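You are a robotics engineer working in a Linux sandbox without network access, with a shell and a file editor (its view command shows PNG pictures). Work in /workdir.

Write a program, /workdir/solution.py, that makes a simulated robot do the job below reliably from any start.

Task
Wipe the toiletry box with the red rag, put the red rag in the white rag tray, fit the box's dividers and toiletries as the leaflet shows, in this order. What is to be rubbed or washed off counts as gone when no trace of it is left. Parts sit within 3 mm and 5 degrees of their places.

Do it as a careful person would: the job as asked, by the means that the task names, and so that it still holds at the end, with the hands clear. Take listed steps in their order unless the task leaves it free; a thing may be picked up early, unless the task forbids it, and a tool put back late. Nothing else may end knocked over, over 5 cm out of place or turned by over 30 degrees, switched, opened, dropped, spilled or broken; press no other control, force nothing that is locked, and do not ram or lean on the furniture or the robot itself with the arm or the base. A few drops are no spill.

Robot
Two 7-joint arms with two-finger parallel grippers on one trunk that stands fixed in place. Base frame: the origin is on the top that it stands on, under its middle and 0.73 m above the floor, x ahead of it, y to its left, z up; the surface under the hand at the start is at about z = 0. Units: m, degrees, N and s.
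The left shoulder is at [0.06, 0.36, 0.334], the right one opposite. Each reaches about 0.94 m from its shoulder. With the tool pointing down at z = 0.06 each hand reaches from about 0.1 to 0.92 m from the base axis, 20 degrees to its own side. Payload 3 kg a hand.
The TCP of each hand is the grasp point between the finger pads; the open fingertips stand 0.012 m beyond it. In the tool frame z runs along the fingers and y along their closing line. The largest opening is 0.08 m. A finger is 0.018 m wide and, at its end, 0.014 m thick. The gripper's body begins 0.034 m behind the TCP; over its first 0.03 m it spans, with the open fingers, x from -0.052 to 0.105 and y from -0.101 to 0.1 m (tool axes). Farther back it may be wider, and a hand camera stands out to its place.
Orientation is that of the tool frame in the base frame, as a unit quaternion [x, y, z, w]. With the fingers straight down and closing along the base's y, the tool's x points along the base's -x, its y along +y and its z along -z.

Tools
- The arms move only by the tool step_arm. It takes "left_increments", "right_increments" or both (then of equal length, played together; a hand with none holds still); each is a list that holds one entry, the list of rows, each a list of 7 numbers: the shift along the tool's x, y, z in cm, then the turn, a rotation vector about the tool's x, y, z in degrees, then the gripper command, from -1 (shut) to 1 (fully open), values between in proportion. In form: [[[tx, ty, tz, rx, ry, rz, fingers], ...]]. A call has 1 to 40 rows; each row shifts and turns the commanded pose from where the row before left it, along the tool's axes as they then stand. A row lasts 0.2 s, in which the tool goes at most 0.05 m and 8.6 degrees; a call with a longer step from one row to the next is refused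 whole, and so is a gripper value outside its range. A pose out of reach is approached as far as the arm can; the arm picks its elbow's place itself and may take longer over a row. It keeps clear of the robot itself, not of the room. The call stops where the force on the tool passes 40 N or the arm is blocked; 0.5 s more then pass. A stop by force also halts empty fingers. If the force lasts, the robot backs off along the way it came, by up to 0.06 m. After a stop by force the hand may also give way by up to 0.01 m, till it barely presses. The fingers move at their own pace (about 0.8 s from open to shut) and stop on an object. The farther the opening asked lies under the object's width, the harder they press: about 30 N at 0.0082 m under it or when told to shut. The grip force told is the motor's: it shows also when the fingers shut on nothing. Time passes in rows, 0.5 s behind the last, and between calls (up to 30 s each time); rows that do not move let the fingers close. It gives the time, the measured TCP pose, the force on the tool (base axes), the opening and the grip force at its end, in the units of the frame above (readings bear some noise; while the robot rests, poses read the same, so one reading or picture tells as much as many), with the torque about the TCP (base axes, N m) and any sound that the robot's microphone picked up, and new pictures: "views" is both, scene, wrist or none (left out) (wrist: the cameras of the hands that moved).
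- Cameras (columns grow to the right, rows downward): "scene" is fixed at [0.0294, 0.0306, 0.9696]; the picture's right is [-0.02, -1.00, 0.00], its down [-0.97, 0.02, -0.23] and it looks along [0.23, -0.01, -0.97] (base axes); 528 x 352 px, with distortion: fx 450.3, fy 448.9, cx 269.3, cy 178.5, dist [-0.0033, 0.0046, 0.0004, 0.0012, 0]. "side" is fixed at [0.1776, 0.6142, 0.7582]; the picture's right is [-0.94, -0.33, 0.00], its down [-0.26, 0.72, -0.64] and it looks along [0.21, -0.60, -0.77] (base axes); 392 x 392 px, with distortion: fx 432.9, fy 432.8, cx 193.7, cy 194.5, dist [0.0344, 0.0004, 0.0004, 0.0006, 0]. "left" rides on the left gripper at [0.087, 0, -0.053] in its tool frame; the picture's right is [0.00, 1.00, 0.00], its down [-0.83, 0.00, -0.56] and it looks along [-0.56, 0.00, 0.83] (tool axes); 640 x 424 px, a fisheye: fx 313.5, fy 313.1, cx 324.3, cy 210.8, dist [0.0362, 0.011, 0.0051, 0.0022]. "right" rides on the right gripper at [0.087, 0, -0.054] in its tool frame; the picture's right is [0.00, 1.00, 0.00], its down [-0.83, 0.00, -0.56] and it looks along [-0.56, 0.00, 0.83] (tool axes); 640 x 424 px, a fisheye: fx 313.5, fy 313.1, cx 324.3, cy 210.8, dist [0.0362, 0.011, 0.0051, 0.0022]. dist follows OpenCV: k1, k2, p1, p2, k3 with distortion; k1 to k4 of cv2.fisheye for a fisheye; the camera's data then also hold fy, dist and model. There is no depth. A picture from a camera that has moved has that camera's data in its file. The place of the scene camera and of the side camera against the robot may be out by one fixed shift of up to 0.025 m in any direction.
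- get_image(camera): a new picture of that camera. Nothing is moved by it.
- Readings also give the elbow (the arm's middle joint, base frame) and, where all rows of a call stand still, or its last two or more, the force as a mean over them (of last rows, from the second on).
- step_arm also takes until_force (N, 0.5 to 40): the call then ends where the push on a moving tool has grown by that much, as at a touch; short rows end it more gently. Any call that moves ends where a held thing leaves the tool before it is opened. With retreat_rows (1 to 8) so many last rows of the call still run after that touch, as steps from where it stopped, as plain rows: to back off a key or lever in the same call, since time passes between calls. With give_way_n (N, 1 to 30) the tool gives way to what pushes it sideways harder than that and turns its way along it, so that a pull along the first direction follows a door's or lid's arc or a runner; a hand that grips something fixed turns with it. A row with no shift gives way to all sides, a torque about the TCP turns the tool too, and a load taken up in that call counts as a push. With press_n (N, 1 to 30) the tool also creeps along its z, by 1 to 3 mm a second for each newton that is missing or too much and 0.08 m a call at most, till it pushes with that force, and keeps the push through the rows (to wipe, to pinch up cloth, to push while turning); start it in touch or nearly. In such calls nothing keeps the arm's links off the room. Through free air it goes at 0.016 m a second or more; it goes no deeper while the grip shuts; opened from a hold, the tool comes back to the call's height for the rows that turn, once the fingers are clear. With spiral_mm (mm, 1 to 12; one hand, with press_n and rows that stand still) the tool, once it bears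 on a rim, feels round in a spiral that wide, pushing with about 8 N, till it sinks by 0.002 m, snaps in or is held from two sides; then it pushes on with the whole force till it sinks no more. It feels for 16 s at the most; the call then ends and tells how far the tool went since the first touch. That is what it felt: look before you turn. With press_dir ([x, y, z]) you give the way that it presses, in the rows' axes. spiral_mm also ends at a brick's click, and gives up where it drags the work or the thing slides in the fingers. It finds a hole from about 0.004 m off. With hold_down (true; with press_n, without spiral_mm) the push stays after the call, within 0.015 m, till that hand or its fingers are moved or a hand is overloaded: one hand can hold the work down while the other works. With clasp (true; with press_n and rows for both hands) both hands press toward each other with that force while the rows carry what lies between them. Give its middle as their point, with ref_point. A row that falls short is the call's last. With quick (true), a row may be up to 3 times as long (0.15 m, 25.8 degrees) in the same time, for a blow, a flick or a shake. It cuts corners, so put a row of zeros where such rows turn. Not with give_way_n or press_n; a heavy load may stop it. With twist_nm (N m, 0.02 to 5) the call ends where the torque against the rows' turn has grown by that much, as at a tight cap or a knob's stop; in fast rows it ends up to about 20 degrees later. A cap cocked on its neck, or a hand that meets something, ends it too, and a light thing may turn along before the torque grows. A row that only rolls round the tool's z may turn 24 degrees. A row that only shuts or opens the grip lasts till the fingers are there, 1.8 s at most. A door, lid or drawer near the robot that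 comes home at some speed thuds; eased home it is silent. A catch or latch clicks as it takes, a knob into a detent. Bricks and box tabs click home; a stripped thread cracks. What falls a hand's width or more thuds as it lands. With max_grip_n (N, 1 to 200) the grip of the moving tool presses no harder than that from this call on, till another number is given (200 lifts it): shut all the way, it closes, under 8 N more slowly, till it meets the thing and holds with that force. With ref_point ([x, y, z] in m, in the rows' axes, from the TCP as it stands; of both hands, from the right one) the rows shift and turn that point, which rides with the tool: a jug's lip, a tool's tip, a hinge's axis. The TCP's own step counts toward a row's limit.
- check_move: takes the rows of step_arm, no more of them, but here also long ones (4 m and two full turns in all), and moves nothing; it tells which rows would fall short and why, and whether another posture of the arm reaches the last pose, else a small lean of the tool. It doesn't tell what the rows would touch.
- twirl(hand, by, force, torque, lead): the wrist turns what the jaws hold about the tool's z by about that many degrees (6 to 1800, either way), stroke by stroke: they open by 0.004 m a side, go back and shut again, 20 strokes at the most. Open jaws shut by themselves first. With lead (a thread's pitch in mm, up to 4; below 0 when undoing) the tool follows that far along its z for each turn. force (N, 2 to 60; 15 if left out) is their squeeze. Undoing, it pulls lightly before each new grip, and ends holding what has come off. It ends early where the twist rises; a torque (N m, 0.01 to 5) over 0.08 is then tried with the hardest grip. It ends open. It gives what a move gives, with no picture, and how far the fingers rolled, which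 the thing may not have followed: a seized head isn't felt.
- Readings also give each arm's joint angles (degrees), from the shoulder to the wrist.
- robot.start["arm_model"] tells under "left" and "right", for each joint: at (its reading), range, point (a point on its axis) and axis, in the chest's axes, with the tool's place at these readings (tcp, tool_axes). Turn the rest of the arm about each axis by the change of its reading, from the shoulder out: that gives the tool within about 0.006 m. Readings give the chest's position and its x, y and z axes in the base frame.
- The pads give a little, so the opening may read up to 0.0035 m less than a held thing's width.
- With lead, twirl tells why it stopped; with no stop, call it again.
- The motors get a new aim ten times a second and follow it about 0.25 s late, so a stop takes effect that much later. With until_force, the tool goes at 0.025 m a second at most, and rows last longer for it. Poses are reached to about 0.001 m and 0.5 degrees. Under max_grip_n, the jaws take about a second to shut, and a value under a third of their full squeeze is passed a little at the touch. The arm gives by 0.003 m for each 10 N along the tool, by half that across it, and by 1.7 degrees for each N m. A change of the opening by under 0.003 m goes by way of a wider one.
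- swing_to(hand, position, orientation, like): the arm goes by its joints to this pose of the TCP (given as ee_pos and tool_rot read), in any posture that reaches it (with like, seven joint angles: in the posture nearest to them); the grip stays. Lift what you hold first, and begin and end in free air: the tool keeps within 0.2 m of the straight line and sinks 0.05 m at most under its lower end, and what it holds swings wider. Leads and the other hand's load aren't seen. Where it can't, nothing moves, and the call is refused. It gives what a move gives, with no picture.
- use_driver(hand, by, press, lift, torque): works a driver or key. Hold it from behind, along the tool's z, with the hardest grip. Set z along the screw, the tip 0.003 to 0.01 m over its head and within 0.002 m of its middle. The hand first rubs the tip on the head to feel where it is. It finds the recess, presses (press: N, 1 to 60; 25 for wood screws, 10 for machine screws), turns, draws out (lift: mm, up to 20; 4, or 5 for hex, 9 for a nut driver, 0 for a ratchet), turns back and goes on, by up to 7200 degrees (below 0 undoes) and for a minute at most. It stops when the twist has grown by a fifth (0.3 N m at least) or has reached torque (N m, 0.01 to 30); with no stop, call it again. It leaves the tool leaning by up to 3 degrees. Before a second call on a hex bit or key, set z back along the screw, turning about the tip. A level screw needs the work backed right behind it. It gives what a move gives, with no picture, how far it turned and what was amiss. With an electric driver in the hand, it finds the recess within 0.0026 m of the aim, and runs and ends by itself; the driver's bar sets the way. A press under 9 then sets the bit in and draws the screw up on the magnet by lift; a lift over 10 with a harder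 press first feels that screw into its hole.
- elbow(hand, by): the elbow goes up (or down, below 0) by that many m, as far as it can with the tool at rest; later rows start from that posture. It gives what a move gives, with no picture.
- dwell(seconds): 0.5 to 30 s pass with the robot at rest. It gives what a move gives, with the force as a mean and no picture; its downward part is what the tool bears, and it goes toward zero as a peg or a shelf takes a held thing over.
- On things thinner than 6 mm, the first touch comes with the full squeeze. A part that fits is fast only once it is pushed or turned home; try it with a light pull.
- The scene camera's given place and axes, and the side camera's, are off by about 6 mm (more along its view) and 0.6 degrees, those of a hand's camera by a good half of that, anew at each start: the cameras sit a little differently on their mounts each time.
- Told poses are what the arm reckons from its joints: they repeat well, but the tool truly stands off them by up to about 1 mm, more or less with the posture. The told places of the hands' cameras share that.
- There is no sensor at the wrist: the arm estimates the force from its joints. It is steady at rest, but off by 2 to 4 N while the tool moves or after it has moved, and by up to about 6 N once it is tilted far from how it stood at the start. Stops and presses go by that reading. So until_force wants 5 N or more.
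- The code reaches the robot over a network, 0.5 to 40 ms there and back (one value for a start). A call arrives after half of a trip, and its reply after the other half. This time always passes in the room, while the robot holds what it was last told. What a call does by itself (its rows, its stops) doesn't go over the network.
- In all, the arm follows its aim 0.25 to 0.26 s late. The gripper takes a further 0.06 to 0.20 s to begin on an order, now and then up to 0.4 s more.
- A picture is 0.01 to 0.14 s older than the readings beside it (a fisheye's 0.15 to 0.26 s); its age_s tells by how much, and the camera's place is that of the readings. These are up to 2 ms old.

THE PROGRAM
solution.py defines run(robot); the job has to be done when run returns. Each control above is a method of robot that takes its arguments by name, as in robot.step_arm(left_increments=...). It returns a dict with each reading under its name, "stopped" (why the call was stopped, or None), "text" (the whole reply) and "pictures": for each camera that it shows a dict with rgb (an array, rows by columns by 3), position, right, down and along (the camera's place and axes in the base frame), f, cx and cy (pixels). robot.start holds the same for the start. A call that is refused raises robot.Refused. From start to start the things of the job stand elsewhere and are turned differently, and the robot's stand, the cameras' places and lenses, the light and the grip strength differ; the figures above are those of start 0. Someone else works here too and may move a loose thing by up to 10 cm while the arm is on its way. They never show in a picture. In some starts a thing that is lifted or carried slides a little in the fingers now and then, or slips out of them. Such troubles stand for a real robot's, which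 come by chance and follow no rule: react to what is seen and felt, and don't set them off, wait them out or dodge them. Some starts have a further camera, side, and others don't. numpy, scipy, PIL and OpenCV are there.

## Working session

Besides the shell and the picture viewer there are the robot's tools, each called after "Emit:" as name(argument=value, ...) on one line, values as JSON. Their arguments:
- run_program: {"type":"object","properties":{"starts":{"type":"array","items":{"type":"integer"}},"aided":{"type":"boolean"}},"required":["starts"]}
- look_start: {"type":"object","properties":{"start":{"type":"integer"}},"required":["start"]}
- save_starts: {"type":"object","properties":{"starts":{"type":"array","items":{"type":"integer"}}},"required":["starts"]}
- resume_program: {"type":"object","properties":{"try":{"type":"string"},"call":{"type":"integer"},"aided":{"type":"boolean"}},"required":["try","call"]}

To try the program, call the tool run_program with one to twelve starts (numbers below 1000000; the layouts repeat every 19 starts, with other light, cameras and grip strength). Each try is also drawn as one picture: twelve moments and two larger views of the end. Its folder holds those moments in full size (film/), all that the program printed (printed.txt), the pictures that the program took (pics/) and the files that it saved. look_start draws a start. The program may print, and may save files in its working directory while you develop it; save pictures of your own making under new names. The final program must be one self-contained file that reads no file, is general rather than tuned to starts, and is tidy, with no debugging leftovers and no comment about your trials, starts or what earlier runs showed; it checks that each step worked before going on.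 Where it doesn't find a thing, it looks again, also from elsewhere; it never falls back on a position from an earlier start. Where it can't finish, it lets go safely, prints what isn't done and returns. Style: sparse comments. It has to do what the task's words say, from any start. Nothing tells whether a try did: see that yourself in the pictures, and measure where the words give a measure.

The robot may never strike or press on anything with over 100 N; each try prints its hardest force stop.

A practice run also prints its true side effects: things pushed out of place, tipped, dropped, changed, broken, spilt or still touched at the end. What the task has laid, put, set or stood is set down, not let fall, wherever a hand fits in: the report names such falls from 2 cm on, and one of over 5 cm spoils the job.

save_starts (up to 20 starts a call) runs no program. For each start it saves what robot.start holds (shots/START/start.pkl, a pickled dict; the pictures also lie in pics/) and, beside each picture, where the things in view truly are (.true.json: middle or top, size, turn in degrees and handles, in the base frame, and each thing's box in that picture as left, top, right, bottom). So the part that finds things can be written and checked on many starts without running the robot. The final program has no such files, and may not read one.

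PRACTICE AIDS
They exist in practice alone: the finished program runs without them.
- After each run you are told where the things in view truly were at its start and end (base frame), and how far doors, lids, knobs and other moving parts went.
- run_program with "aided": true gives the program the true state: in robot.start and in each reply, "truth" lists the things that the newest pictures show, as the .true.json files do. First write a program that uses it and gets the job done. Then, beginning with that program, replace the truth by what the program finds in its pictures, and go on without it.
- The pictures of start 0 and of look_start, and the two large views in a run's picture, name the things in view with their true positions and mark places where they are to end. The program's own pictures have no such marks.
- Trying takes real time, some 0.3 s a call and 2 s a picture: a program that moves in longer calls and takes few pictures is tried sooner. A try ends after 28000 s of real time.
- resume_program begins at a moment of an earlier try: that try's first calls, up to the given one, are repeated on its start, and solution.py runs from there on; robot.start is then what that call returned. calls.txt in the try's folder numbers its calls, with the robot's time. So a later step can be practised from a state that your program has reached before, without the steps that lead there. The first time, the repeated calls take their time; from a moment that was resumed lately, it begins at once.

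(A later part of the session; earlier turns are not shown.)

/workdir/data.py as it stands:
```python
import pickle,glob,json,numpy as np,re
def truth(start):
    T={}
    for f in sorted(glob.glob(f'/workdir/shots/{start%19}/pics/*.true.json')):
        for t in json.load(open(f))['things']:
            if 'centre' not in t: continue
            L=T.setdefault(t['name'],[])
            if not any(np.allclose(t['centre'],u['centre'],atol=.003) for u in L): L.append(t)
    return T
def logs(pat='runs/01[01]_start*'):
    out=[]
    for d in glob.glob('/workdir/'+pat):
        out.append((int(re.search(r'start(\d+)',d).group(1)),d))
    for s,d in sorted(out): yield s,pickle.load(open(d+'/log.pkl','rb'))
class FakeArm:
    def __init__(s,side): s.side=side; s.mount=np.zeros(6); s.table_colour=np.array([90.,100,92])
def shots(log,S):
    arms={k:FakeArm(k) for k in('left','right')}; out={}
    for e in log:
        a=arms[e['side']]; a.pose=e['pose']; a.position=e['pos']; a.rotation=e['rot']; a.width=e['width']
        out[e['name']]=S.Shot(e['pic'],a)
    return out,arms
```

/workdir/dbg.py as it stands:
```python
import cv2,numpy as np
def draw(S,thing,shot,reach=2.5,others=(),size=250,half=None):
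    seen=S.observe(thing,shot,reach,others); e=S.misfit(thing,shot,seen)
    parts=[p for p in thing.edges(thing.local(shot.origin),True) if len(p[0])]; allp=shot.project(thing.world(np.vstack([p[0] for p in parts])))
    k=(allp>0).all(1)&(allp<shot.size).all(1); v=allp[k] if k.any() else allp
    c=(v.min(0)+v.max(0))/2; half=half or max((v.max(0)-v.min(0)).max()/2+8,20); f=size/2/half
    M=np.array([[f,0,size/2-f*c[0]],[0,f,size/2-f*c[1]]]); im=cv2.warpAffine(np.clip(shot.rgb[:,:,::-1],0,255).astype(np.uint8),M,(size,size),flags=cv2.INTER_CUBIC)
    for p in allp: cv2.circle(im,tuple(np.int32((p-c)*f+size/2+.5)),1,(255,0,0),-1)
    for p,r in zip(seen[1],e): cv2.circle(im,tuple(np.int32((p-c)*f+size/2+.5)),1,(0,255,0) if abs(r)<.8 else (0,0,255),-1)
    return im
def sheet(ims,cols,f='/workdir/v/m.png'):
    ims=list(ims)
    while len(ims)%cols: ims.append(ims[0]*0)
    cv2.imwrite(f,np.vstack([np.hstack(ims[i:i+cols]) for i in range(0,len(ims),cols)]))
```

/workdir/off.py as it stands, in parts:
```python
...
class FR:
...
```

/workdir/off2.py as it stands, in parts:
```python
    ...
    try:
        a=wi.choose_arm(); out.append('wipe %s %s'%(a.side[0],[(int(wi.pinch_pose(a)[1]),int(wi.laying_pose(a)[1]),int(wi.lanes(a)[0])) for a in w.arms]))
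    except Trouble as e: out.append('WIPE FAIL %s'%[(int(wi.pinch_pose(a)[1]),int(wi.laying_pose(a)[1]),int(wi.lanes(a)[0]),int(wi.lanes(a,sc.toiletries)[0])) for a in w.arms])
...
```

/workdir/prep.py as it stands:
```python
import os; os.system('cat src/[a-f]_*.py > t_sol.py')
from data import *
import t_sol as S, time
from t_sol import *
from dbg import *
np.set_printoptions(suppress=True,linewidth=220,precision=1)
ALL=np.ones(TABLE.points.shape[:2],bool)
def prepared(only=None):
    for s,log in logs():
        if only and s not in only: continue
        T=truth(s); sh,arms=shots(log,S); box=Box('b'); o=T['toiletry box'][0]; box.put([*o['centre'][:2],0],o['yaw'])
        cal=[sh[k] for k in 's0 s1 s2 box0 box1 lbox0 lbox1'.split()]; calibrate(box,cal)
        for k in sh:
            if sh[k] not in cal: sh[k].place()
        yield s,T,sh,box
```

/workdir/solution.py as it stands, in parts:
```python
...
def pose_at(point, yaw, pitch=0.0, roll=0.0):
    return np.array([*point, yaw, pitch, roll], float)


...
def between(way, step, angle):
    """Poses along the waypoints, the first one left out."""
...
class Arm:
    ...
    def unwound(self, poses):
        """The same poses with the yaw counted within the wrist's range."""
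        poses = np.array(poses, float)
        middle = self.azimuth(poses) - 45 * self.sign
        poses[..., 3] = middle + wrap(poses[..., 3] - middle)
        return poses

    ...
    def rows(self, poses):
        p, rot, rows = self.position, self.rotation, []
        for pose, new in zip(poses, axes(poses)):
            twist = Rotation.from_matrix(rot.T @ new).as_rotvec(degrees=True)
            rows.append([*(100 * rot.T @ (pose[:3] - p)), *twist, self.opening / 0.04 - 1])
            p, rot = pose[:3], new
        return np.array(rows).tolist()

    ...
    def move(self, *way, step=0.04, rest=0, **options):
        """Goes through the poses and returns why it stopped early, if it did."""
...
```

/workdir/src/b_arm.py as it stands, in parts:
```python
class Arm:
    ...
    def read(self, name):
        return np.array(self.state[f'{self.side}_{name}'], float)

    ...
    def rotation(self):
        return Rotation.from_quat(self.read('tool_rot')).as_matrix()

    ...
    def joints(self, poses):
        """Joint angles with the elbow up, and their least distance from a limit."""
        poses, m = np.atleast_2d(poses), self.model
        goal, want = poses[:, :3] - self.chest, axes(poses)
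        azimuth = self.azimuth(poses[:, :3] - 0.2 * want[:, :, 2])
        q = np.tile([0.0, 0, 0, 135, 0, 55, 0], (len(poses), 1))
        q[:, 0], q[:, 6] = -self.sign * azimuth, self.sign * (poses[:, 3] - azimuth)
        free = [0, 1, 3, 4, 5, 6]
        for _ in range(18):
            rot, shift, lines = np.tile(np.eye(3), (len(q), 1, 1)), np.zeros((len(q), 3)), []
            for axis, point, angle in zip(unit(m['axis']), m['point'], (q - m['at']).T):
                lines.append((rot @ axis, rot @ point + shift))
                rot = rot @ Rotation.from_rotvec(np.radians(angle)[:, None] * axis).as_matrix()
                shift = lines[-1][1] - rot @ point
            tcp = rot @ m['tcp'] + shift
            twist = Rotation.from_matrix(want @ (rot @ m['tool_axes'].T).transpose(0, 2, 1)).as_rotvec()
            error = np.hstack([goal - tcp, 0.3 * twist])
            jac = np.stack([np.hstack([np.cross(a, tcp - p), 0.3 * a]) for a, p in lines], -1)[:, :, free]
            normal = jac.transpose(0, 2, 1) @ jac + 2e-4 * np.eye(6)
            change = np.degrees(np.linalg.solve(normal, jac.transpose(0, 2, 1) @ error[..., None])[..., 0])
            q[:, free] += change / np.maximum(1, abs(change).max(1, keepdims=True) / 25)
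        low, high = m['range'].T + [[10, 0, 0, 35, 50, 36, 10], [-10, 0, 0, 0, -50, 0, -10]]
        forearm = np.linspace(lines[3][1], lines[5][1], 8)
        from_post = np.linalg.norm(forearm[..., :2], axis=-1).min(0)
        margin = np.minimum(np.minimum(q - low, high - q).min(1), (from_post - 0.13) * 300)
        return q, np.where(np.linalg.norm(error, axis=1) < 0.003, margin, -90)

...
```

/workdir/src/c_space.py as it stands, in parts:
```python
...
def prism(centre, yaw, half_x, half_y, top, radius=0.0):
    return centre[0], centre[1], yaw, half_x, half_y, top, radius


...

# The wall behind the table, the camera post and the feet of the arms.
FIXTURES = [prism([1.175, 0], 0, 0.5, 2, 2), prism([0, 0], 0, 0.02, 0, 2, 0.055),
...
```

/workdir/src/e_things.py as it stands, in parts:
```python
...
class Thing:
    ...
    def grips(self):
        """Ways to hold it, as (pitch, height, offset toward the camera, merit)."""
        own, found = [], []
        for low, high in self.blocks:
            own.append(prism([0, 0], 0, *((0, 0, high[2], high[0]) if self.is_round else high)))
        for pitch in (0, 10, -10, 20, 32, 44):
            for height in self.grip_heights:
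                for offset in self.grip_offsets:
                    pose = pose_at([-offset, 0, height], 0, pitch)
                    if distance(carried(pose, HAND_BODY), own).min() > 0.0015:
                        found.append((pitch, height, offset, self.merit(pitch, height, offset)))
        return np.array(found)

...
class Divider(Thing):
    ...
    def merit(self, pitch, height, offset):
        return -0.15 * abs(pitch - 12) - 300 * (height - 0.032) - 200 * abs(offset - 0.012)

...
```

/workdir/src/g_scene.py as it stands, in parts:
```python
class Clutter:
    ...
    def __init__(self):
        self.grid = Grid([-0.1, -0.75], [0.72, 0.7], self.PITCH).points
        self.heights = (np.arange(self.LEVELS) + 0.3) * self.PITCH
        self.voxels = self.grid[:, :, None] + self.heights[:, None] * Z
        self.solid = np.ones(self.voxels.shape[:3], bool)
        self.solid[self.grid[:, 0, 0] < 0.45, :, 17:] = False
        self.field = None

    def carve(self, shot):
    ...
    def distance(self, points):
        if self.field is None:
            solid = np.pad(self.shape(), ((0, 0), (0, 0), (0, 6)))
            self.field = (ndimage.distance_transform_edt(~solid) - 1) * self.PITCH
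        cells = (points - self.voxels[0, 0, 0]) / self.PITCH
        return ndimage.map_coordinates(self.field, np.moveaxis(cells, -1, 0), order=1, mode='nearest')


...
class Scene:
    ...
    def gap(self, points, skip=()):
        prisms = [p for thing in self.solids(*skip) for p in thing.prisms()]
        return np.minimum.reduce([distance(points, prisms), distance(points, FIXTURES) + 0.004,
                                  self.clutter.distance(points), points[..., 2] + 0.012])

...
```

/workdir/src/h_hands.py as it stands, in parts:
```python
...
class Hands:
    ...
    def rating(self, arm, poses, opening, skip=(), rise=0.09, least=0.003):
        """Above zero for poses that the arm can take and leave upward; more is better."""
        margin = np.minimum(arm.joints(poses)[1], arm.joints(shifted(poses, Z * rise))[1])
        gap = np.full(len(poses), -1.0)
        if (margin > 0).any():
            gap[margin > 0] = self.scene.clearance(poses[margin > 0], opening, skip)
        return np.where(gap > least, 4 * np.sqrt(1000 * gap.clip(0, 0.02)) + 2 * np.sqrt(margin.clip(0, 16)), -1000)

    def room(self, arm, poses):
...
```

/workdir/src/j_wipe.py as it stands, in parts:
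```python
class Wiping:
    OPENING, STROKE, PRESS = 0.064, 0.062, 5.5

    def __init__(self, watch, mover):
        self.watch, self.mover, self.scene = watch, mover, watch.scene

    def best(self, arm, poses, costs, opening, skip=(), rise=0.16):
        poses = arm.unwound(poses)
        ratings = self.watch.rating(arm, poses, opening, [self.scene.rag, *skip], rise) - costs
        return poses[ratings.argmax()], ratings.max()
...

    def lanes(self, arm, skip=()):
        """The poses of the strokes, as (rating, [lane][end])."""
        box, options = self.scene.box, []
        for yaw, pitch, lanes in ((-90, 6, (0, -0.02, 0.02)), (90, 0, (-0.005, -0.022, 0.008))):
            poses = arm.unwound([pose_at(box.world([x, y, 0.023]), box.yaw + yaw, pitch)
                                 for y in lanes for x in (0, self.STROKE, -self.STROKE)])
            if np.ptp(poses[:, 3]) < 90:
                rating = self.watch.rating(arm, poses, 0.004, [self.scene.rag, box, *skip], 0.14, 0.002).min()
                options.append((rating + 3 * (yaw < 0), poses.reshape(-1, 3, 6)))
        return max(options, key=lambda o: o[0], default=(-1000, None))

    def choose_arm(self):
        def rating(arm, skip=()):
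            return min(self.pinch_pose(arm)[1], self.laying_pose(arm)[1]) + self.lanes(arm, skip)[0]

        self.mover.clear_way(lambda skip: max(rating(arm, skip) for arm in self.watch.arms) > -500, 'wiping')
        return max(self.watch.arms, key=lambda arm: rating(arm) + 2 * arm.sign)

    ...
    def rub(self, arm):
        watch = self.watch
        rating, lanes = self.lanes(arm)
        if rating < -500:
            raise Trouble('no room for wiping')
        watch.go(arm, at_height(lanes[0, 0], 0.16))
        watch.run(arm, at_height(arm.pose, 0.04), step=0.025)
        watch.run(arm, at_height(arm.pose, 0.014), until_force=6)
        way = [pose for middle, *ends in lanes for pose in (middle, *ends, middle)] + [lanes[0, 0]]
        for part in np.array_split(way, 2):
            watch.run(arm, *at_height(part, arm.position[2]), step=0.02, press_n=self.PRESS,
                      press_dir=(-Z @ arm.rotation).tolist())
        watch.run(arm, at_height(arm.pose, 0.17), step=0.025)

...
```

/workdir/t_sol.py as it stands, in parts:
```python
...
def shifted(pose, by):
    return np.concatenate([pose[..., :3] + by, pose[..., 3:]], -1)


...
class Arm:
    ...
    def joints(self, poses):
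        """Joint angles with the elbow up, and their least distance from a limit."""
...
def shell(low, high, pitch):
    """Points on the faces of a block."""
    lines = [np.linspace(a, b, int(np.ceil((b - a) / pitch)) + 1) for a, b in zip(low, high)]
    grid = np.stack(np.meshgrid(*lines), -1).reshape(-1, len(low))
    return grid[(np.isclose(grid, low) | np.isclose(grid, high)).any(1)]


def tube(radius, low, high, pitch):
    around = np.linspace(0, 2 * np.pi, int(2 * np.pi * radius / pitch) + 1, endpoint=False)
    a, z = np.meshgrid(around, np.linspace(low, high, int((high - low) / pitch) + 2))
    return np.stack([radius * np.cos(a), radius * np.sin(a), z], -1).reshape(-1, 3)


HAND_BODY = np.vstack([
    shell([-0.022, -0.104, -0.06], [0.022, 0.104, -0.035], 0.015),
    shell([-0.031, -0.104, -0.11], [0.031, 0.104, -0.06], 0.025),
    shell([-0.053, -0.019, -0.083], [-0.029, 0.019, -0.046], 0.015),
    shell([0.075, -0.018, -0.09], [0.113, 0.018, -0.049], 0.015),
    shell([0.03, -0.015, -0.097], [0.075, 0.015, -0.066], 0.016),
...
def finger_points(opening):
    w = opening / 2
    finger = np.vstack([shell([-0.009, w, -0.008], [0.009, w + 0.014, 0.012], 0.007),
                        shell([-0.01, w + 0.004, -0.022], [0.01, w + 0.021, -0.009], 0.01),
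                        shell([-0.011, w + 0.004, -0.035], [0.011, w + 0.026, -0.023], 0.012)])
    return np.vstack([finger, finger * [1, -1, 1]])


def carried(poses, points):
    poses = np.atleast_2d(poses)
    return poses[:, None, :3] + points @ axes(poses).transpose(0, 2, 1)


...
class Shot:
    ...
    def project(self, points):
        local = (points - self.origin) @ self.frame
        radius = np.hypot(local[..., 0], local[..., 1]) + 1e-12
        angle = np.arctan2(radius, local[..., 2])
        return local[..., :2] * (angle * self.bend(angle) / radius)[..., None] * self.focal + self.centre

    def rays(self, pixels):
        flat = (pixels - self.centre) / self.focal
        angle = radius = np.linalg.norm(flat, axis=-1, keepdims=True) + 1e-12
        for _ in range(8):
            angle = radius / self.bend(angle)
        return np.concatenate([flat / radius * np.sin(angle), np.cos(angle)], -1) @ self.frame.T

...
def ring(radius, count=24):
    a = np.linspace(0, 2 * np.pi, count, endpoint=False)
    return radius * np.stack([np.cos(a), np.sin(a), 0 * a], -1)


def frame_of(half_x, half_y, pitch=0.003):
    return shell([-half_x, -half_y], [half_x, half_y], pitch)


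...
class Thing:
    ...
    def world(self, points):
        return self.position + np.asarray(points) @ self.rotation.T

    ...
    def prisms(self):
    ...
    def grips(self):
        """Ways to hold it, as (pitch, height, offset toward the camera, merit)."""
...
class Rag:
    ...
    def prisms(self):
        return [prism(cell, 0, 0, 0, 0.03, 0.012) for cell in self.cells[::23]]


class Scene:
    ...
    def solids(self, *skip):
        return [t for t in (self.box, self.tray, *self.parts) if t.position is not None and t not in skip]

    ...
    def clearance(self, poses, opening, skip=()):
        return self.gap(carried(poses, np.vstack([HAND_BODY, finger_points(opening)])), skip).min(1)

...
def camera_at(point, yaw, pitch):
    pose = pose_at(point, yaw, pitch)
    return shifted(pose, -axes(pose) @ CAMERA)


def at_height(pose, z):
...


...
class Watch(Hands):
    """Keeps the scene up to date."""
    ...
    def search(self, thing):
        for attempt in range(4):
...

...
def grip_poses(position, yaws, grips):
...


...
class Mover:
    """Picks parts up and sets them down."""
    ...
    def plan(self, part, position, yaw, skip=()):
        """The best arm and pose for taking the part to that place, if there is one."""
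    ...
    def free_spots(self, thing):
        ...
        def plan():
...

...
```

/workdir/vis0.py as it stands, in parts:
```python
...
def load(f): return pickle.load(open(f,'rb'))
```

```bash
cd /workdir; cat > t1.py <<'E'
from prep import *
for s,T,sh,box in prepared([1,13]):
    ims=[]
    for k in ('s2','box0','lbox0','lbox1','box1','div'):
        x=sh[k]; im=np.clip(x.rgb[:,:,::-1]*1.3,0,255).astype(np.uint8).copy()
        for r,z in((.055,0),(.03,.03),(.03,.1),(.03,.2),(.03,.3)):
            for p in x.project(ring(r,40)+Z*z): cv2.circle(im,tuple(np.int32(p)),1,(0,255,255),-1)
        for sg in(1,-1):
          for z in (0,.1,.2):
            for p in x.project(np.vstack([ring(.085,60)+[.07,sg*.36,z]])): cv2.circle(im,tuple(np.int32(p)),1,(255,0,255),-1)
        ims.append(im)
    break
sheet(ims,2)
E
python3 t1.py
```

```text
(no output)
```

View /workdir/v/m.png

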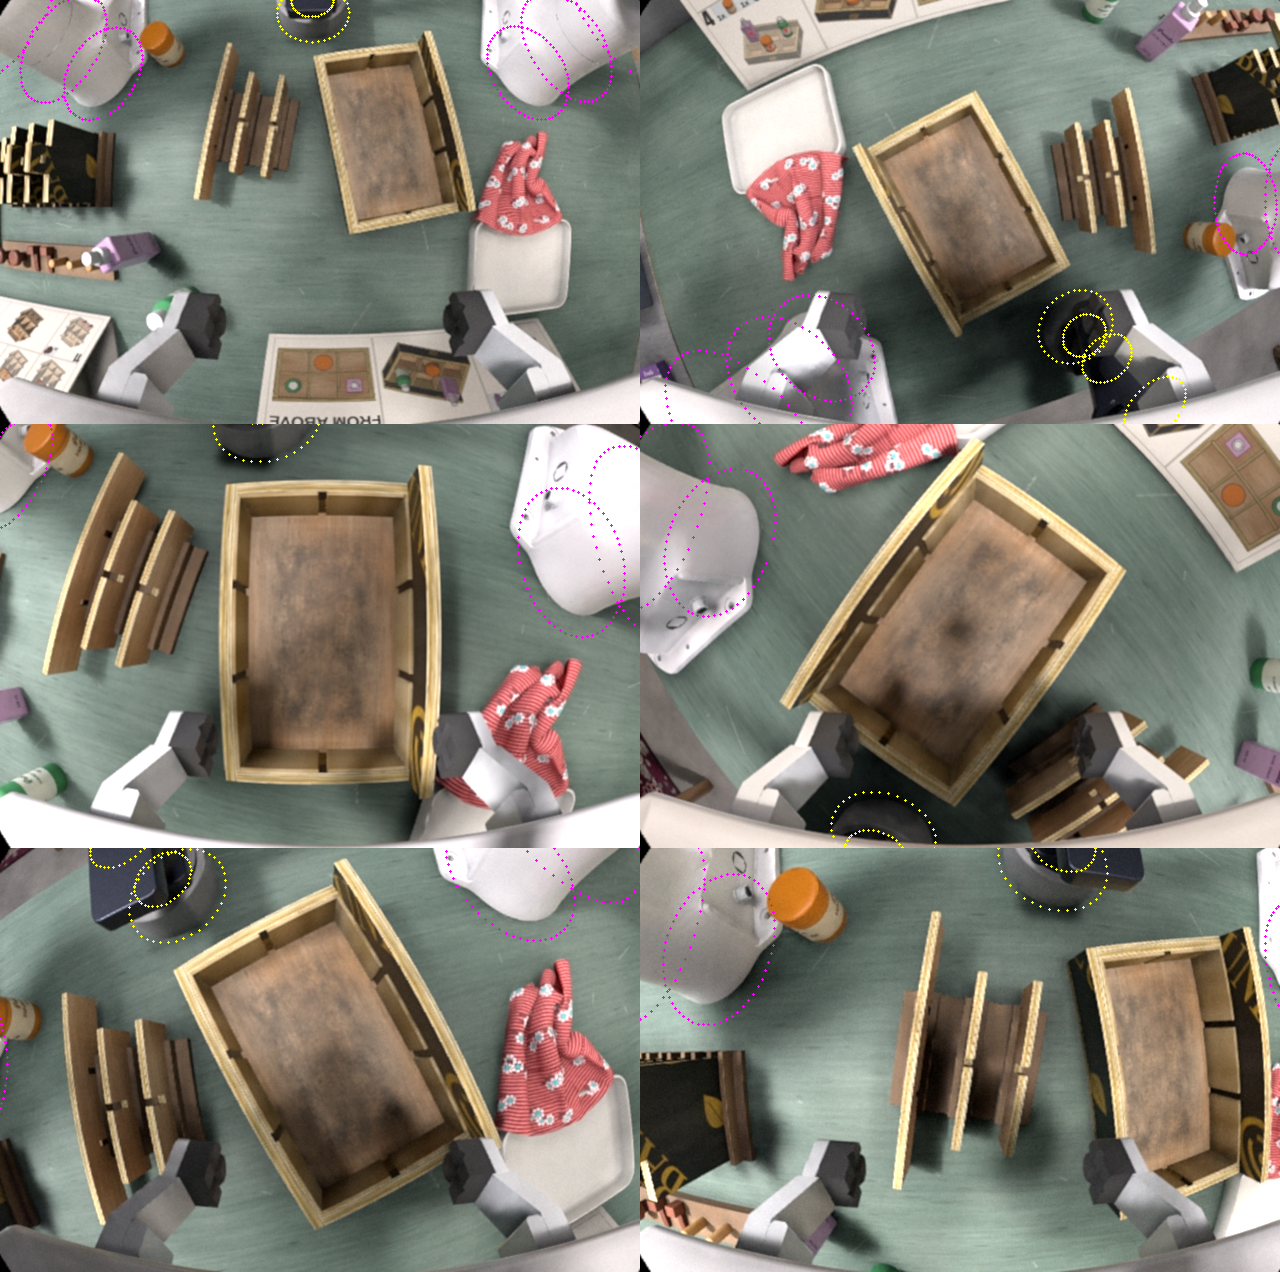

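```bash
cd /workdir; cat > exp_post.py <<'E'

import pickle
def run(robot):
    w=Watch(robot); L,R=w.arms; log=[]
    for a in w.arms: a.move(at_height(a.pose,.38))
    L.move(w.PARK['left'])
    def snap(a):
        r=robot.get_image(camera=a.side); log.append(dict(name=len(log),side=a.side,pic=r['pictures'][a.side],pose=a.pose,pos=a.position,rot=a.rotation,width=a.width))
    for c,y,p in(([.3,0,.36],180,-10),([.26,-.14,.36],150,-10),([.2,-.0,.33],180,10),([.2,.14,.36],215,0)):
        R.move(R.unwound(camera_at(c,y,p)),rest=1); snap(R)
    R.move(pose_at([.3,.05,.3],90),rest=1)
    for y in (0,.03,.06,.09,.12,.15,.2):
        for z in (.023,.15):
            way=[pose_at([.3,y,z],90),pose_at([.06,y,z],90)]
            poses=np.vstack([between([R.pose,way[0]],.1,30),between(way,.008,30)])
            t=robot.check_move(right_increments=[R.rows(poses)])
            t=t if isinstance(t,str) else t['text']
            import re
            m=re.search(r'rows? (\d+)',t)
            print(y,z,poses[int(m.group(1))-1][:3].round(3) if m else None,t[:210].replace('\n',' '))
    pickle.dump(log,open('log.pkl','wb'))
E
cat src/*.py exp_post.py > solution.py
```

```text
(no output)
```

Emit:
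run_program(starts=[1], aided=true)

```text
start 1: the program ran to its end; ended at 19 s after 26 calls; force stops 0; side effects: none; picture: runs/012_start1/film.png
truly, at the start (base frame, m): red rag middle [0.255, 0.312, 0.017], its own corners [[0.19, 0.368, 0.001], [0.195, 0.32, 0.001], [0.314, 0.228, 0.001], [0.308, 0.384, 0.016]], 43% lying open; toiletry box middle [0.203, 0.1, 0.04], turned 11.0 degrees; white rag tray top [0.385, 0.315, 0.004], turned -90.0 degrees; short divider middle [0.197, -0.045, 0.03], turned -9.0 degrees; short divider middle [0.191, -0.084, 0.03], turned -9.0 degrees; long divider middle [0.185, -0.124, 0.03], turned -9.0 degrees; toner bottle middle [0.357, -0.242, 0.069], turned -148.0 degrees; lotion bottle middle [0.43, -0.174, 0.055], turned -163.0 degrees; balm pot middle [0.061, -0.218, 0.034], turned 136.0 degrees; light switch rocker middle [0.685, 0.4, 0.463], turned to 7.0 degrees (shut -7.0, open 7.0); white rag tray middle [0.385, 0.315, 0.013], turned -90.0 degrees; toiletry leaflet middle [0.571, 0.152, 0.133], turned -90.0 degrees; ring peg middle [0.385, -0.32, 0.028], turned -90.0 degrees; ring peg middle [0.385, -0.36, 0.028], turned -90.0 degrees; ring peg middle [0.385, -0.4, 0.028], turned -90.0 degrees
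truly, at the end (base frame, m): red rag middle [0.255, 0.312, 0.017], its own corners [[0.19, 0.368, 0.001], [0.195, 0.32, 0.001], [0.314, 0.228, 0.001], [0.308, 0.384, 0.016]], 43% lying open; toiletry box middle [0.203, 0.1, 0.04], turned 11.0 degrees; white rag tray top [0.385, 0.315, 0.004], turned -90.0 degrees; short divider middle [0.197, -0.045, 0.03], turned -9.0 degrees; short divider middle [0.191, -0.084, 0.03], turned -9.0 degrees; long divider middle [0.185, -0.124, 0.03], turned -9.0 degrees; toner bottle middle [0.357, -0.242, 0.069], turned -148.0 degrees; lotion bottle middle [0.43, -0.174, 0.055], turned -163.0 degrees; balm pot middle [0.061, -0.218, 0.034], turned 136.0 degrees; light switch rocker middle [0.685, 0.4, 0.463], turned to 7.0 degrees (shut -7.0, open 7.0); divider holder middle [0.191, -0.084, 0.01], turned -9.0 degrees; toiletry leaflet middle [0.571, 0.152, 0.133], turned -90.0 degrees; white rag tray middle [0.385, 0.315, 0.013], turned -90.0 degrees; address label middle [0.23, 0.75, 0.075], turned -90.0 degrees; label feeder middle [0.256, 0.75, 0.038], turned -90.0 degrees; tall side middle [0.24, -0.33, 0.081], turned 0.0 degrees
truly, parts that move: light switch rocker turns from -7 (shut) to 7 (open) degrees: 7 at the start, 7 to 7 on the way, 7 at the end
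0 0.023 [0.132 0.    0.023] right hand would fall short: row 24, 25, 26, 27, 28, 29, 30, 31, 32, 33 (row 24: the arm would meet the robot's body; short by 0.003 m and 0.0 degrees; no clear posture reaches the last pose from here)
0 0.15 [0.092 0.    0.15 ] right hand would fall short: row 28, 29, 30, 31, 32 (row 28: the arm would meet the robot's body; short by 0.007 m and 0.0 degrees; no clear posture reaches the last pose from here; it does with the tool turned
0.03 0.023 [0.124 0.03  0.023] right hand would fall short: row 25, 26, 27, 28, 29, 30, 31, 32, 33 (row 25: the arm would meet the robot's body; short by 0.006 m and 0.0 degrees; no clear posture reaches the last pose from here)
0.03 0.15 [0.092 0.03  0.15 ] right hand would fall short: row 28, 29, 30, 31, 32 (row 28: the arm would meet the robot's body; short by 0.004 m and 0.0 degrees; no clear posture reaches the last pose from here; it does with the tool turned
0.06 0.023 [0.084 0.06  0.023] right hand would fall short: row 30, 31, 32, 33 (row 30: the arm would meet the robot's body; short by 0.007 m and 0.0 degrees; no clear posture reaches the last pose from here)
0.06 0.15 [0.076 0.06  0.15 ] right hand would fall short: row 30, 31, 32 (row 30: the arm would meet the robot's body; short by 0.008 m and 0.0 degrees; no clear posture reaches the last pose from here; it does with the tool turned by [-15
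0.09 0.023 None every row is in reach
0.09 0.15 [0.068 0.09  0.15 ] right hand would fall short: row 31 (row 31: the arm would meet the robot's body; short by 0.008 m and 0.0 degrees; another posture of the arm reaches the last pose)
0.12 0.023 None every row is in reach
0.12 0.15 None every row is in reach
0.15 0.023 None every row is in reach
0.15 0.15 None every row is in reach
0.2 0.023 None every row is in reach
0.2 0.15 [0.156 0.2   0.15 ] right hand would fall short: row 21, 22, 23, 24, 25, 26, 27, 28, 29, 30, 31, 32, 33 (row 21: the arm would meet the other arm; short by 0.003 m and 0.0 degrees; no clear posture reaches the last pose from here;
```

```bash
cd /workdir; cat > t1.py <<'E'
from off import *
from dbg import sheet
log=pickle.load(open('runs/012_start1/log.pkl','rb')); sh,arms=shots(log,S); ims=[]
for x in sh.values():
    im=np.clip(x.rgb[:,:,::-1]*1.6,0,255).astype(np.uint8).copy()
    for z in (0,.05,.1,.15,.2,.25,.3):
        for p in x.project(np.c_[frame_of(.04,.04,.005),np.full(len(frame_of(.04,.04,.005)),z)]): cv2.circle(im,tuple(np.int32(p)),0,(0,255,255),-1)
    ims.append(im)
sheet(ims,2)
E
python3 t1.py
```

```text
(no output)
```

View /workdir/v/m.png

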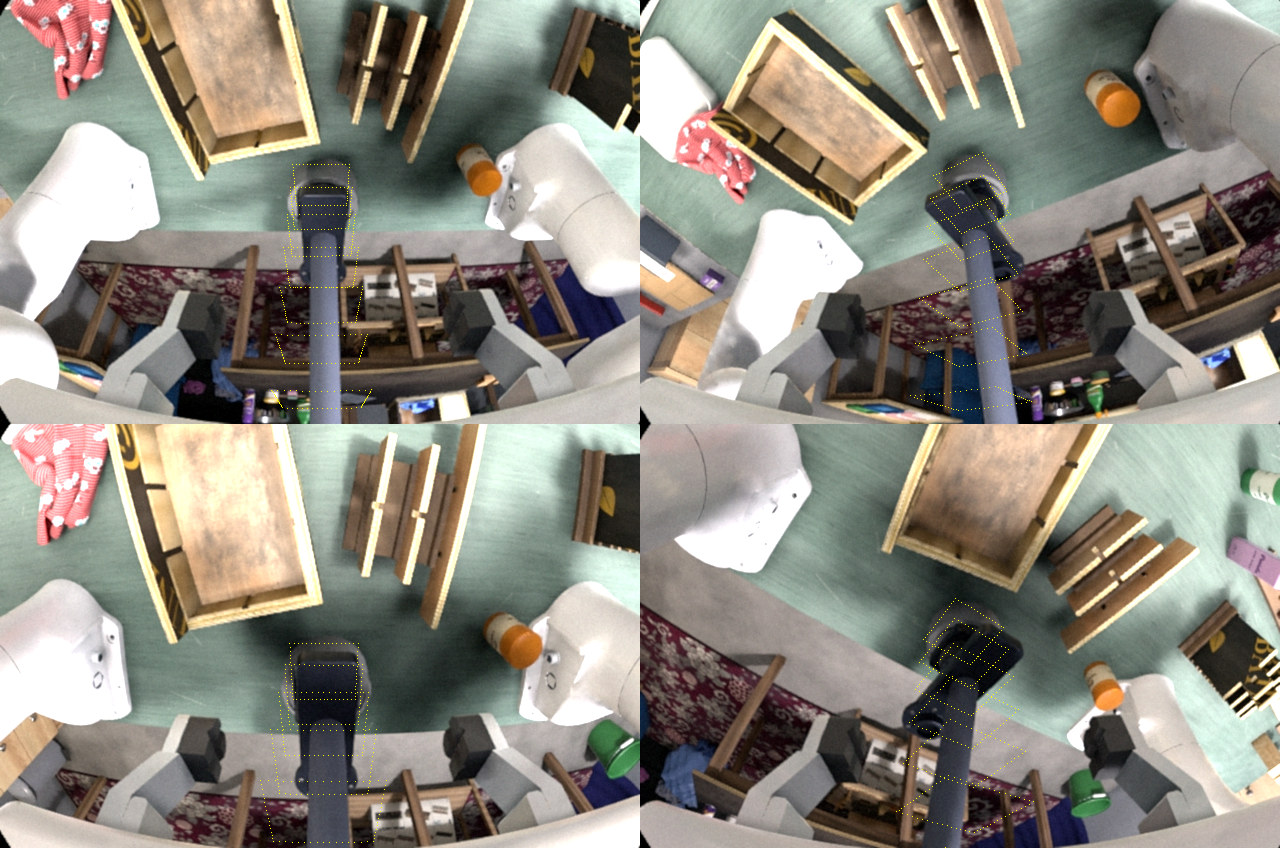

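```bash
cd /workdir; cat > t1.py <<'E'
from off import *
from dbg import sheet
log=pickle.load(open('runs/012_start1/log.pkl','rb')); sh,arms=shots(log,S); ims=[]
def tri(obs):
    A=np.zeros((3,3));b=np.zeros(3)
    for k,p in obs:
        d=sh[k].rays(np.array(p,float)); P=np.eye(3)-np.outer(d,d); A+=P;b+=P@sh[k].origin
    x=np.linalg.solve(A,b); return x,[np.round(sh[k].project(x)-p) for k,p in obs]
print(tri([(0,(297,196)),(1,(287,203))]));print(tri([(0,(349,196)),(3,(381,229))]))
print(tri([(0,(323,235)),(1,(335,232)),(3,(323,260))]))
for x in sh.values():
    im=np.clip(x.rgb[:,:,::-1]*1.6,0,255).astype(np.uint8).copy()
    pts=np.vstack([shell([-.06,-.028,.05],[.05,.028,.105],.006)[::1]]); pts=pts[((abs(pts-[-.005,0,.0775])>[.054,.027,.027]).sum(1)>1)]
    pts=np.vstack([pts,tube(.018,.1,.4,.03)+[-.022,0,0],ring(.052,50)+Z*.02])
    for sg in (1,-1):
        for z in (0,.06,.14,.22): pts=np.vstack([pts,ring(.075,70)+[.06,sg*.36,z]])
    for p in x.project(pts): cv2.circle(im,tuple(np.int32(p)),0,(0,255,255),-1)
    ims.append(im)
sheet(ims,2)
E
python3 t1.py
```

```text
(array([0.06 , 0.028, 0.086]), [array([ 0., -2.]), array([0., 2.])])
(array([ 0.066, -0.031,  0.094]), [array([-1., -2.]), array([0., 2.])])
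(array([-0.004, -0.002,  0.094]), [array([0., 1.]), array([0., 0.]), array([ 0., -1.])])
```

View /workdir/v/m.png

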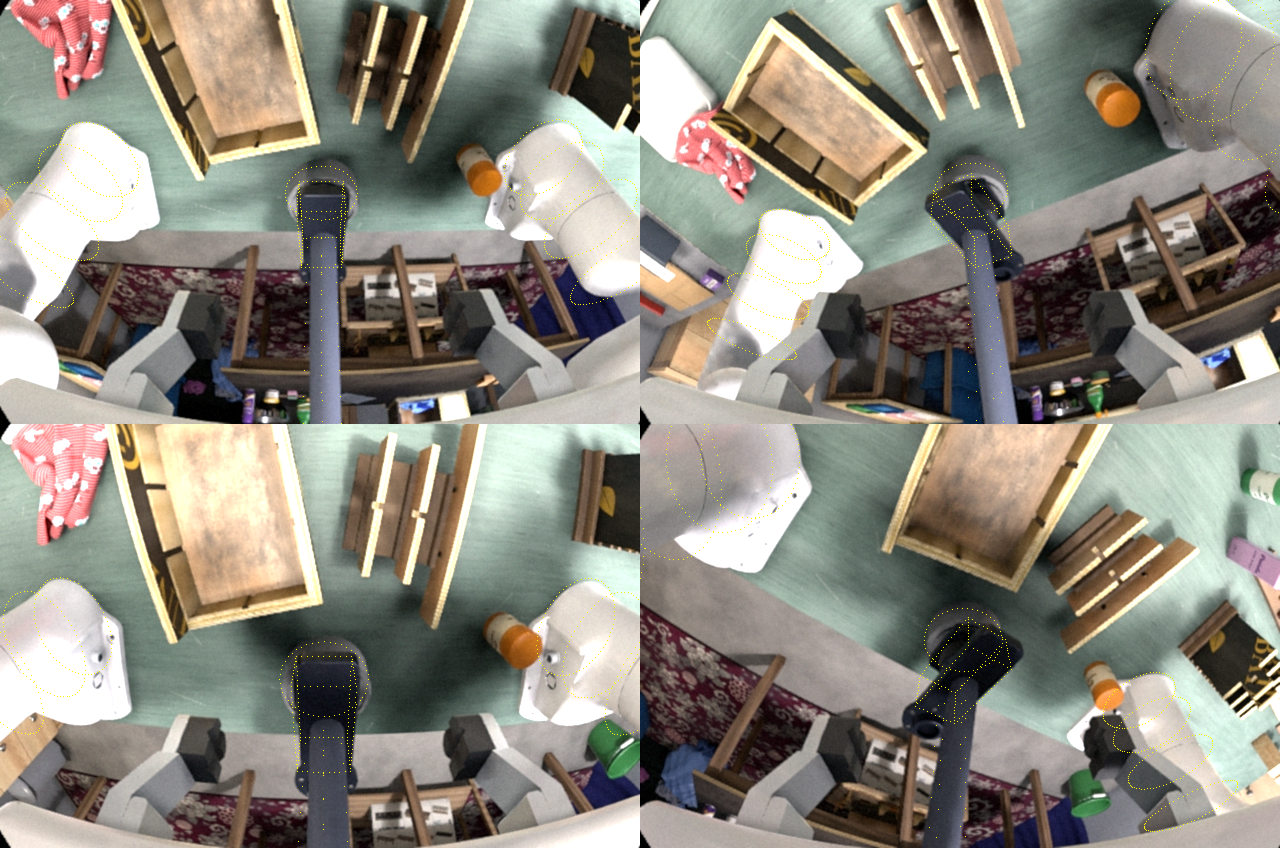

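```bash
cd /workdir; python3 - <<'E'
p='src/c_space.py'; s=open(p).read()
i=s.index('# The wall behind')
s=s[:i]+'''# The wall behind the table, the trunk and the feet of the arms.
FIXTURES = [prism([1.178, 0], 0, 0.5, 2, 2), prism([0, 0], 0, 0, 0, 0.035, 0.053),
            prism([-0.01, 0], 0, 0.075, 0.031, 0.098), prism([-0.018, 0], 0, 0, 0, 2, 0.018),
            *(prism([0.02, y], 0, 0.04, 0, 0.42, 0.077) for y in (-0.36, 0.36)),
            *(prism([0, y], 0, 0.09, 0.097, 0.03) for y in (-0.36, 0.36))]
'''
open(p,'w').write(s)
p='src/b_arm.py'; s=open(p).read()
s=s.replace("np.linalg.norm(forearm[..., :2], axis=-1).min(0)","np.linalg.norm(forearm[..., :2] + [0.018, 0], axis=-1).min(0)").replace("(from_post - 0.13) * 300","(from_post - 0.105) * 300")
open(p,'w').write(s)
p='src/g_scene.py'; s=open(p).read()
s=s.replace("distance(points, FIXTURES) + 0.004","distance(points, FIXTURES)")
s=s.replace("""17:] = False
""","""17:] = False
        self.solid[(self.grid[:, :, 0] < 0.155) & (abs(self.grid[:, :, 1]) < 0.5)] = False
""")
open(p,'w').write(s)
p='src/j_wipe.py'; s=open(p).read()
i=s.index("    def lanes("); j=s.index("    def choose_arm")
s=s[:i]+'''    def strokes(self, arm, skip=()):
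        """The rating and the poses of a round: to both ends of each lane, as far as there is room."""
        box, best = self.scene.box, (-1000, None)
        ends = np.array([0.062, 0.055, 0.048, 0.041])
        for yaw, pitch, lanes in ((-90, 6, (0, -0.02, 0.02)), (90, 0, (-0.005, -0.022, 0.008))):
            middle = arm.unwound(pose_at(box.position + Z * 0.023, box.yaw + yaw, pitch))
            rating = self.watch.rating(arm, middle[None], 0.004, [box, *skip], 0.14)[0] + 3 * (yaw < 0)
            way = []
            for y in lanes:
                way.append(shifted(middle, box.rotation @ [0, y, 0]))
                for sign in (1, -1):
                    poses = shifted(np.tile(middle, (4, 1)), np.outer(sign * ends, box.rotation[:, 0]) + way[-1][:3] - middle[:3]
                                    if sign > 0 else np.outer(sign * ends, box.rotation[:, 0]) + way[-2][:3] - middle[:3])
                    free = self.watch.rating(arm, poses, 0.004, [box, *skip], 0, 0.004) > 0
                    rating -= free.argmax() if free.any() else 1000
                    way.append(poses[free.argmax()])
                way.append(way[-3])
            if rating > best[0]:
                best = rating, np.array(way + way[:1])
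        return best

'''+s[j:]
s=s.replace('''                way.append(shifted(middle, box.rotation @ [0, y, 0]))
                for sign in (1, -1):
                    poses = shifted(np.tile(middle, (4, 1)), np.outer(sign * ends, box.rotation[:, 0]) + way[-1][:3] - middle[:3]
                                    if sign > 0 else np.outer(sign * ends, box.rotation[:, 0]) + way[-2][:3] - middle[:3])
''','''                way.append(shifted(middle, box.rotation @ [0, y, 0]))
                for sign in (1, -1):
                    poses = np.array([shifted(middle, box.rotation @ [sign * x, y, 0]) for x in ends])
''').replace("ends = np.array([0.062, 0.055, 0.048, 0.041])","ends = 0.062, 0.055, 0.048, 0.041")
s=s.replace("self.lanes(arm, skip)[0]","self.strokes(arm, skip)[0]").replace("rating, lanes = self.lanes(arm)","rating, way = self.strokes(arm)").replace("at_height(lanes[0, 0], 0.16)","at_height(way[0], 0.16)")
s=s.replace("        way = [pose for middle, *ends in lanes for pose in (middle, *ends, middle)] + [lanes[0, 0]]\n","")
s=s.replace("OPENING, STROKE, PRESS = 0.064, 0.062, 5.5","OPENING, PRESS = 0.064, 5.5")
open(p,'w').write(s)
p='src/e_things.py'; s=open(p).read()
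s=s.replace("return -0.15 * abs(pitch - 12) - 300 * (height - 0.032) - 200 * abs(offset - 0.012)","return -0.3 * abs(pitch - 8) - 1.8e5 * (height - 0.032) ** 2 - 250 * abs(offset - 0.012)")
s=s.replace("for pitch in (0, 10, -10, 20, 32, 44):","for pitch in (0, 10, -10, 20, -20, 32, 44):")
open(p,'w').write(s)
p='src/h_hands.py'; s=open(p).read()
s=s.replace("gap.clip(0, 0.02)","gap.clip(0, 0.015)")
open(p,'w').write(s)
E
sed -i 's/wi.lanes/wi.strokes/g' off2.py; python3 off.py >/dev/null; python3 off2.py
```

```text
1 5 wipe r [(12, 15, 14), (20, 20, 16)] | fir:l p10 h38 g3 | sec:r p10 h32 g18 | lon:l p10 h42 g40 | bal:r p44 h64 g14 | lot:r p10 h78 g28 | ton:l p44 h88 g6
2 5 wipe r [(21, 20, -983), (23, 21, 26)] | fir:l p10 h38 g3 | sec:l p10 h38 g3 | lon:l p0 h38 g13 | FAIL balm pot | lot:l p32 h81 g3 | ton:l p44 h88 g36
3 5 NOSPOT balm | WIPE FAIL [(19, 21, -1000, 21), (21, 23, -1000, 24)] | fir:l p-10 h38 g3 | sec:l p-10 h32 g11 | FAIL long divider | bal:l p10 h64 g21 | FAIL lotion bottle | ton:l p44 h88 g30
4 5 wipe r [(20, 19, -1000), (23, 19, 23)] | fir:r p10 h38 g3 | sec:r p10 h38 g3 | lon:r p0 h38 g35 | bal:r p0 h64 g40 | lot:r p32 h78 g16 | FAIL toner bottle
5 5 wipe l [(20, 21, 23), (23, 18, 23)] | fir:l p10 h38 g3 | sec:r p10 h32 g19 | lon:l p0 h38 g15 | bal:l p-10 h64 g15 | lot:r p10 h78 g15 | ton:l p44 h88 g40
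6 4 wipe r [(20, 21, -1000), (23, 17, 24)] | fir:r p0 h42 g5 | sec:r p0 h42 g5 | lon:r p0 h38 g19 | bal:l p32 h64 g16 | lot:r p10 h78 g40 | FAIL toner bottle
8 4 wipe r [(21, 21, 21), (23, 23, 26)] | fir:l p0 h42 g5 | sec:l p0 h42 g5 | lon:l p0 h38 g22 | FAIL balm pot | lot:l p0 h78 g14 | ton:l p44 h88 g21
9 5 wipe r [(20, 21, -1000), (23, 18, 26)] | fir:r p10 h32 g3 | sec:l p10 h42 g6 | lon:l p0 h38 g40 | bal:r p10 h64 g16 | lot:l p10 h78 g17 | ton:r p44 h88 g25
10 5 wipe r [(-1000, 21, -982), (18, 18, 23)] | fir:r p10 h38 g3 | sec:r p10 h38 g3 | lon:r p0 h38 g34 | bal:l p20 h64 g26 | lot:r p10 h78 g40 | ton:r p20 h106 g6
11 5 wipe r [(-1000, 21, 22), (18, 23, 23)] | fir:l p10 h38 g3 | sec:l p10 h32 g19 | lon:l p0 h38 g10 | bal:r p10 h64 g18 | lot:l p44 h78 g13 | FAIL toner bottle
13 9 WIPE FAIL [(21, 19, -1000, -1000), (23, 21, -974, -974)] | fir:l p0 h38 g4 | sec:l p10 h32 g19 | lon:l p0 h38 g25 | bal:l p-10 h64 g14 | lot:l p-20 h78 g7 | ton:r p44 h88 g33
14 5 wipe l [(19, 18, 22), (22, 20, 20)] | fir:l p0 h38 g4 | sec:l p10 h32 g19 | lon:l p0 h38 g40 | bal:l p-10 h64 g12 | lot:l p32 h78 g23 | ton:l p44 h88 g25
16 5 wipe r [(15, 21, 20), (16, 23, 24)] | fir:l p0 h42 g6 | sec:l p0 h38 g4 | lon:l p0 h38 g27 | FAIL balm pot | lot:r p10 h78 g25 | ton:l p44 h88 g18
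17 4 wipe r [(15, 19, -1000), (22, 20, 23)] | fir:r p10 h38 g3 | sec:r p10 h38 g3 | lon:l p10 h42 g38 | bal:r p10 h64 g24 | lot:l p10 h78 g29 | ton:l p44 h88 g14
18 5 wipe l [(20, 20, 23), (23, 19, 23)] | fir:l p10 h38 g3 | sec:r p10 h32 g19 | lon:l p0 h38 g27 | bal:l p10 h64 g28 | lot:l p-10 h78 g20 | ton:l p44 h88 g26
```

```bash
cd /workdir; cat > off3.py <<'E'
from off import *
W=pickle.load(open('v/scenes.pkl','rb'))
def why(w,a,poses,op,skip):
    sc=w.scene; pts=carried(poses,np.vstack([HAND_BODY,finger_points(op)]))
    d={t.name[:9]:distance(pts,t.prisms()).min() for t in sc.solids(*skip)}
    d['fix']=distance(pts,FIXTURES).min(); d['clut']=sc.clutter.distance(pts).min()
    return {k:round(1e3*v) for k,v in d.items() if v<.006}
for s,i in ((2,3),(8,3),(16,3),(4,5),(6,5),(11,5),(3,3),(3,4)):
    sc=W[s]; w=Watch(FR(s)); w.scene=sc; p=sc.parts[i]; print(s,p.name,p.position)
    g=p.grips(); turns=np.arange(0,360,p.symmetry)
    for a in w.arms:
        t=a.unwound(grip_poses(p.position,p.yaw+turns,g)); m=np.minimum(a.joints(t)[1],a.joints(shifted(t,Z*.09))[1]); c=sc.clearance(t,p.width+.02,[p])
        k=np.argmax(np.minimum(m,c*1e3)); print('  ',a.side,t[k],round(m[k]),why(w,a,t[k:k+1],p.width+.02,[p]))
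print(g)
s=13;sc=W[s]; w=Watch(FR(s)); w.scene=sc; box=sc.box
for a in w.arms:
  for yaw,pitch,lanes in((-90,6,(0,-.02,.02)),(90,0,(-.005,-.022,.008))):
    for y in lanes:
        poses=a.unwound([pose_at(box.world([x,y,.023]),box.yaw+yaw,pitch) for x in(0,.041,-.041)])
        print(a.side,yaw,y,a.joints(poses)[1],why(w,a,poses,.004,[box]))
E
python3 off3.py
```

```text
2 balm pot [ 0.329 -0.319 -0.   ]
   left [  0.329  -0.319   0.06  -90.    -20.      0.   ] 17 {'clut': -3}
   right [ 0.329 -0.319  0.064 90.    44.     0.   ] 9 {'clut': -2}
8 balm pot [ 0.273 -0.313  0.001]
   left [  0.273  -0.313   0.065 -90.    -20.      0.   ] 13 {'clut': -7}
   right [ 0.273 -0.313  0.065 90.    44.     0.   ] 2 {'lotion bo': -4, 'clut': -3}
16 balm pot [ 0.332 -0.315  0.001]
   left [ 0.332 -0.315  0.065 60.    44.     0.   ] 34 {'lotion bo': -4, 'clut': -6}
   right [ 0.332 -0.315  0.065 75.    44.     0.   ] 15 {'lotion bo': -2, 'clut': -3}
4 toner bottle [ 0.185 -0.227 -0.   ]
   left [  0.187  -0.229   0.105 -39.434   0.      0.   ] 14 {'fix': 1}
   right [  0.182  -0.225   0.108 140.566  44.      0.   ] -8 {'fix': 1}
6 toner bottle [ 0.182 -0.29  -0.002]
   left [   0.179   -0.292    0.106 -140.379    0.       0.   ] 11 {'fix': -3, 'clut': -7}
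   right [ 0.182 -0.29   0.104 39.621 32.     0.   ] -7 {'fix': -8, 'clut': -10}
11 toner bottle [ 0.356 -0.314 -0.001]
   left [ 0.358 -0.312  0.107 45.994 44.     0.   ] 38 {'clut': -1}
   right [ 0.358 -0.312  0.107 45.994 44.     0.   ] 27 {'clut': -1}
3 balm pot [ 0.252 -0.112  0.001]
   left [   0.252   -0.112    0.061 -105.      32.       0.   ] 22 {}
   right [ 0.252 -0.112  0.065 45.    20.     0.   ] 16 {}
3 lotion bottle [ 0.215 -0.315  0.   ]
   left [  0.215  -0.315   0.078 -30.      0.      0.   ] 16 {'fix': 5, 'clut': -1}
   right [ 0.215 -0.315  0.081 75.    44.     0.   ] -1 {}
[[  0.      0.078   0.     -0.64 ]
 [  0.      0.081   0.     -1.84 ]
 [ 10.      0.078   0.     -0.16 ]
 [ 10.      0.081   0.     -1.36 ]
 [-10.      0.078   0.     -1.44 ]
 [-10.      0.081   0.     -2.64 ]
 [ 20.      0.078   0.     -0.96 ]
 [ 20.      0.081   0.     -2.16 ]
 [-20.      0.078   0.     -2.24 ]
 [-20.      0.081   0.     -3.44 ]
 [ 32.      0.078   0.     -1.92 ]
 [ 32.      0.081   0.     -3.12 ]
 [ 44.      0.078   0.     -2.88 ]
 [ 44.      0.081   0.     -4.08 ]]
left -90 0 [-11.238  -8.771 -12.676] {}
left -90 -0.02 [-13.539 -11.256 -15.089] {'fix': 3}
left -90 0.02 [ -8.855 -90.    -10.335] {}
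left 90 -0.005 [-2.038 -0.55  -3.064] {}
left 90 -0.022 [-3.828 -2.237 -4.934] {'fix': 5}
left 90 0.008 [-0.691  0.729 -1.664] {}
right -90 0 [12.448  9.586 15.585] {}
right -90 -0.02 [13.546 10.675 16.667] {'fix': 3}
right -90 0.02 [11.426  8.597 14.57 ] {}
right 90 -0.005 [ -8.649 -11.393  -6.329] {}
right 90 -0.022 [-10.605 -13.463  -8.174] {'fix': 5}
right 90 0.008 [-7.104 -9.748 -4.879] {}
```

```bash
cd /workdir; cat > t1.py <<'E'
from off import *
W=pickle.load(open('v/scenes.pkl','rb'))
s=3;sc=W[s]; w=Watch(FR(s)); w.scene=sc; m=Mover(w); th=sc.toiletries[0]
sp=m.free_spots(th); print(len(sp),sp[:40:4])
for spot in sp[:40:4]: print(m.plan(th,spot,0))
g=th.grips(); print(g)
for a in w.arms:
    t=a.unwound(grip_poses(th.position,np.arange(0,360,15),g)); r=w.rating(a,t,.066,[th]).reshape(len(g),-1); print(r.max(1))
    t=a.unwound(grip_poses(sp[0],np.arange(0,360,15),g)); r=w.rating(a,t,.066,[th]).reshape(len(g),-1); print(r.max(1))
E
python3 t1.py
```

```text
0 []
[[  0.      0.06    0.     -0.64 ]
 [  0.      0.064   0.     -2.04 ]
 [ 10.      0.06    0.     -0.16 ]
 [ 10.      0.064   0.     -1.56 ]
 [-10.      0.06    0.     -1.44 ]
 [-10.      0.064   0.     -2.84 ]
 [ 20.      0.06    0.     -0.96 ]
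 [ 20.      0.064   0.     -2.36 ]
 [-20.      0.06    0.     -2.24 ]
 [-20.      0.064   0.     -3.64 ]
 [ 32.      0.06    0.     -1.92 ]
 [ 32.      0.064   0.     -3.32 ]
 [ 44.      0.06    0.     -2.88 ]
 [ 44.      0.064   0.     -4.28 ]]
[23.492 23.492 23.492 23.492 21.404 22.566 23.492 23.492 19.634 20.624 23.492 23.492 21.636 21.636]Traceback (most recent call last):
  File "/workdir/t1.py", line 9, in <module>
    t=a.unwound(grip_poses(sp[0],np.arange(0,360,15),g)); r=w.rating(a,t,.066,[th]).reshape(len(g),-1); print(r.max(1))
                           ~~^^^
IndexError: index 0 is out of bounds for axis 0 with size 0
```

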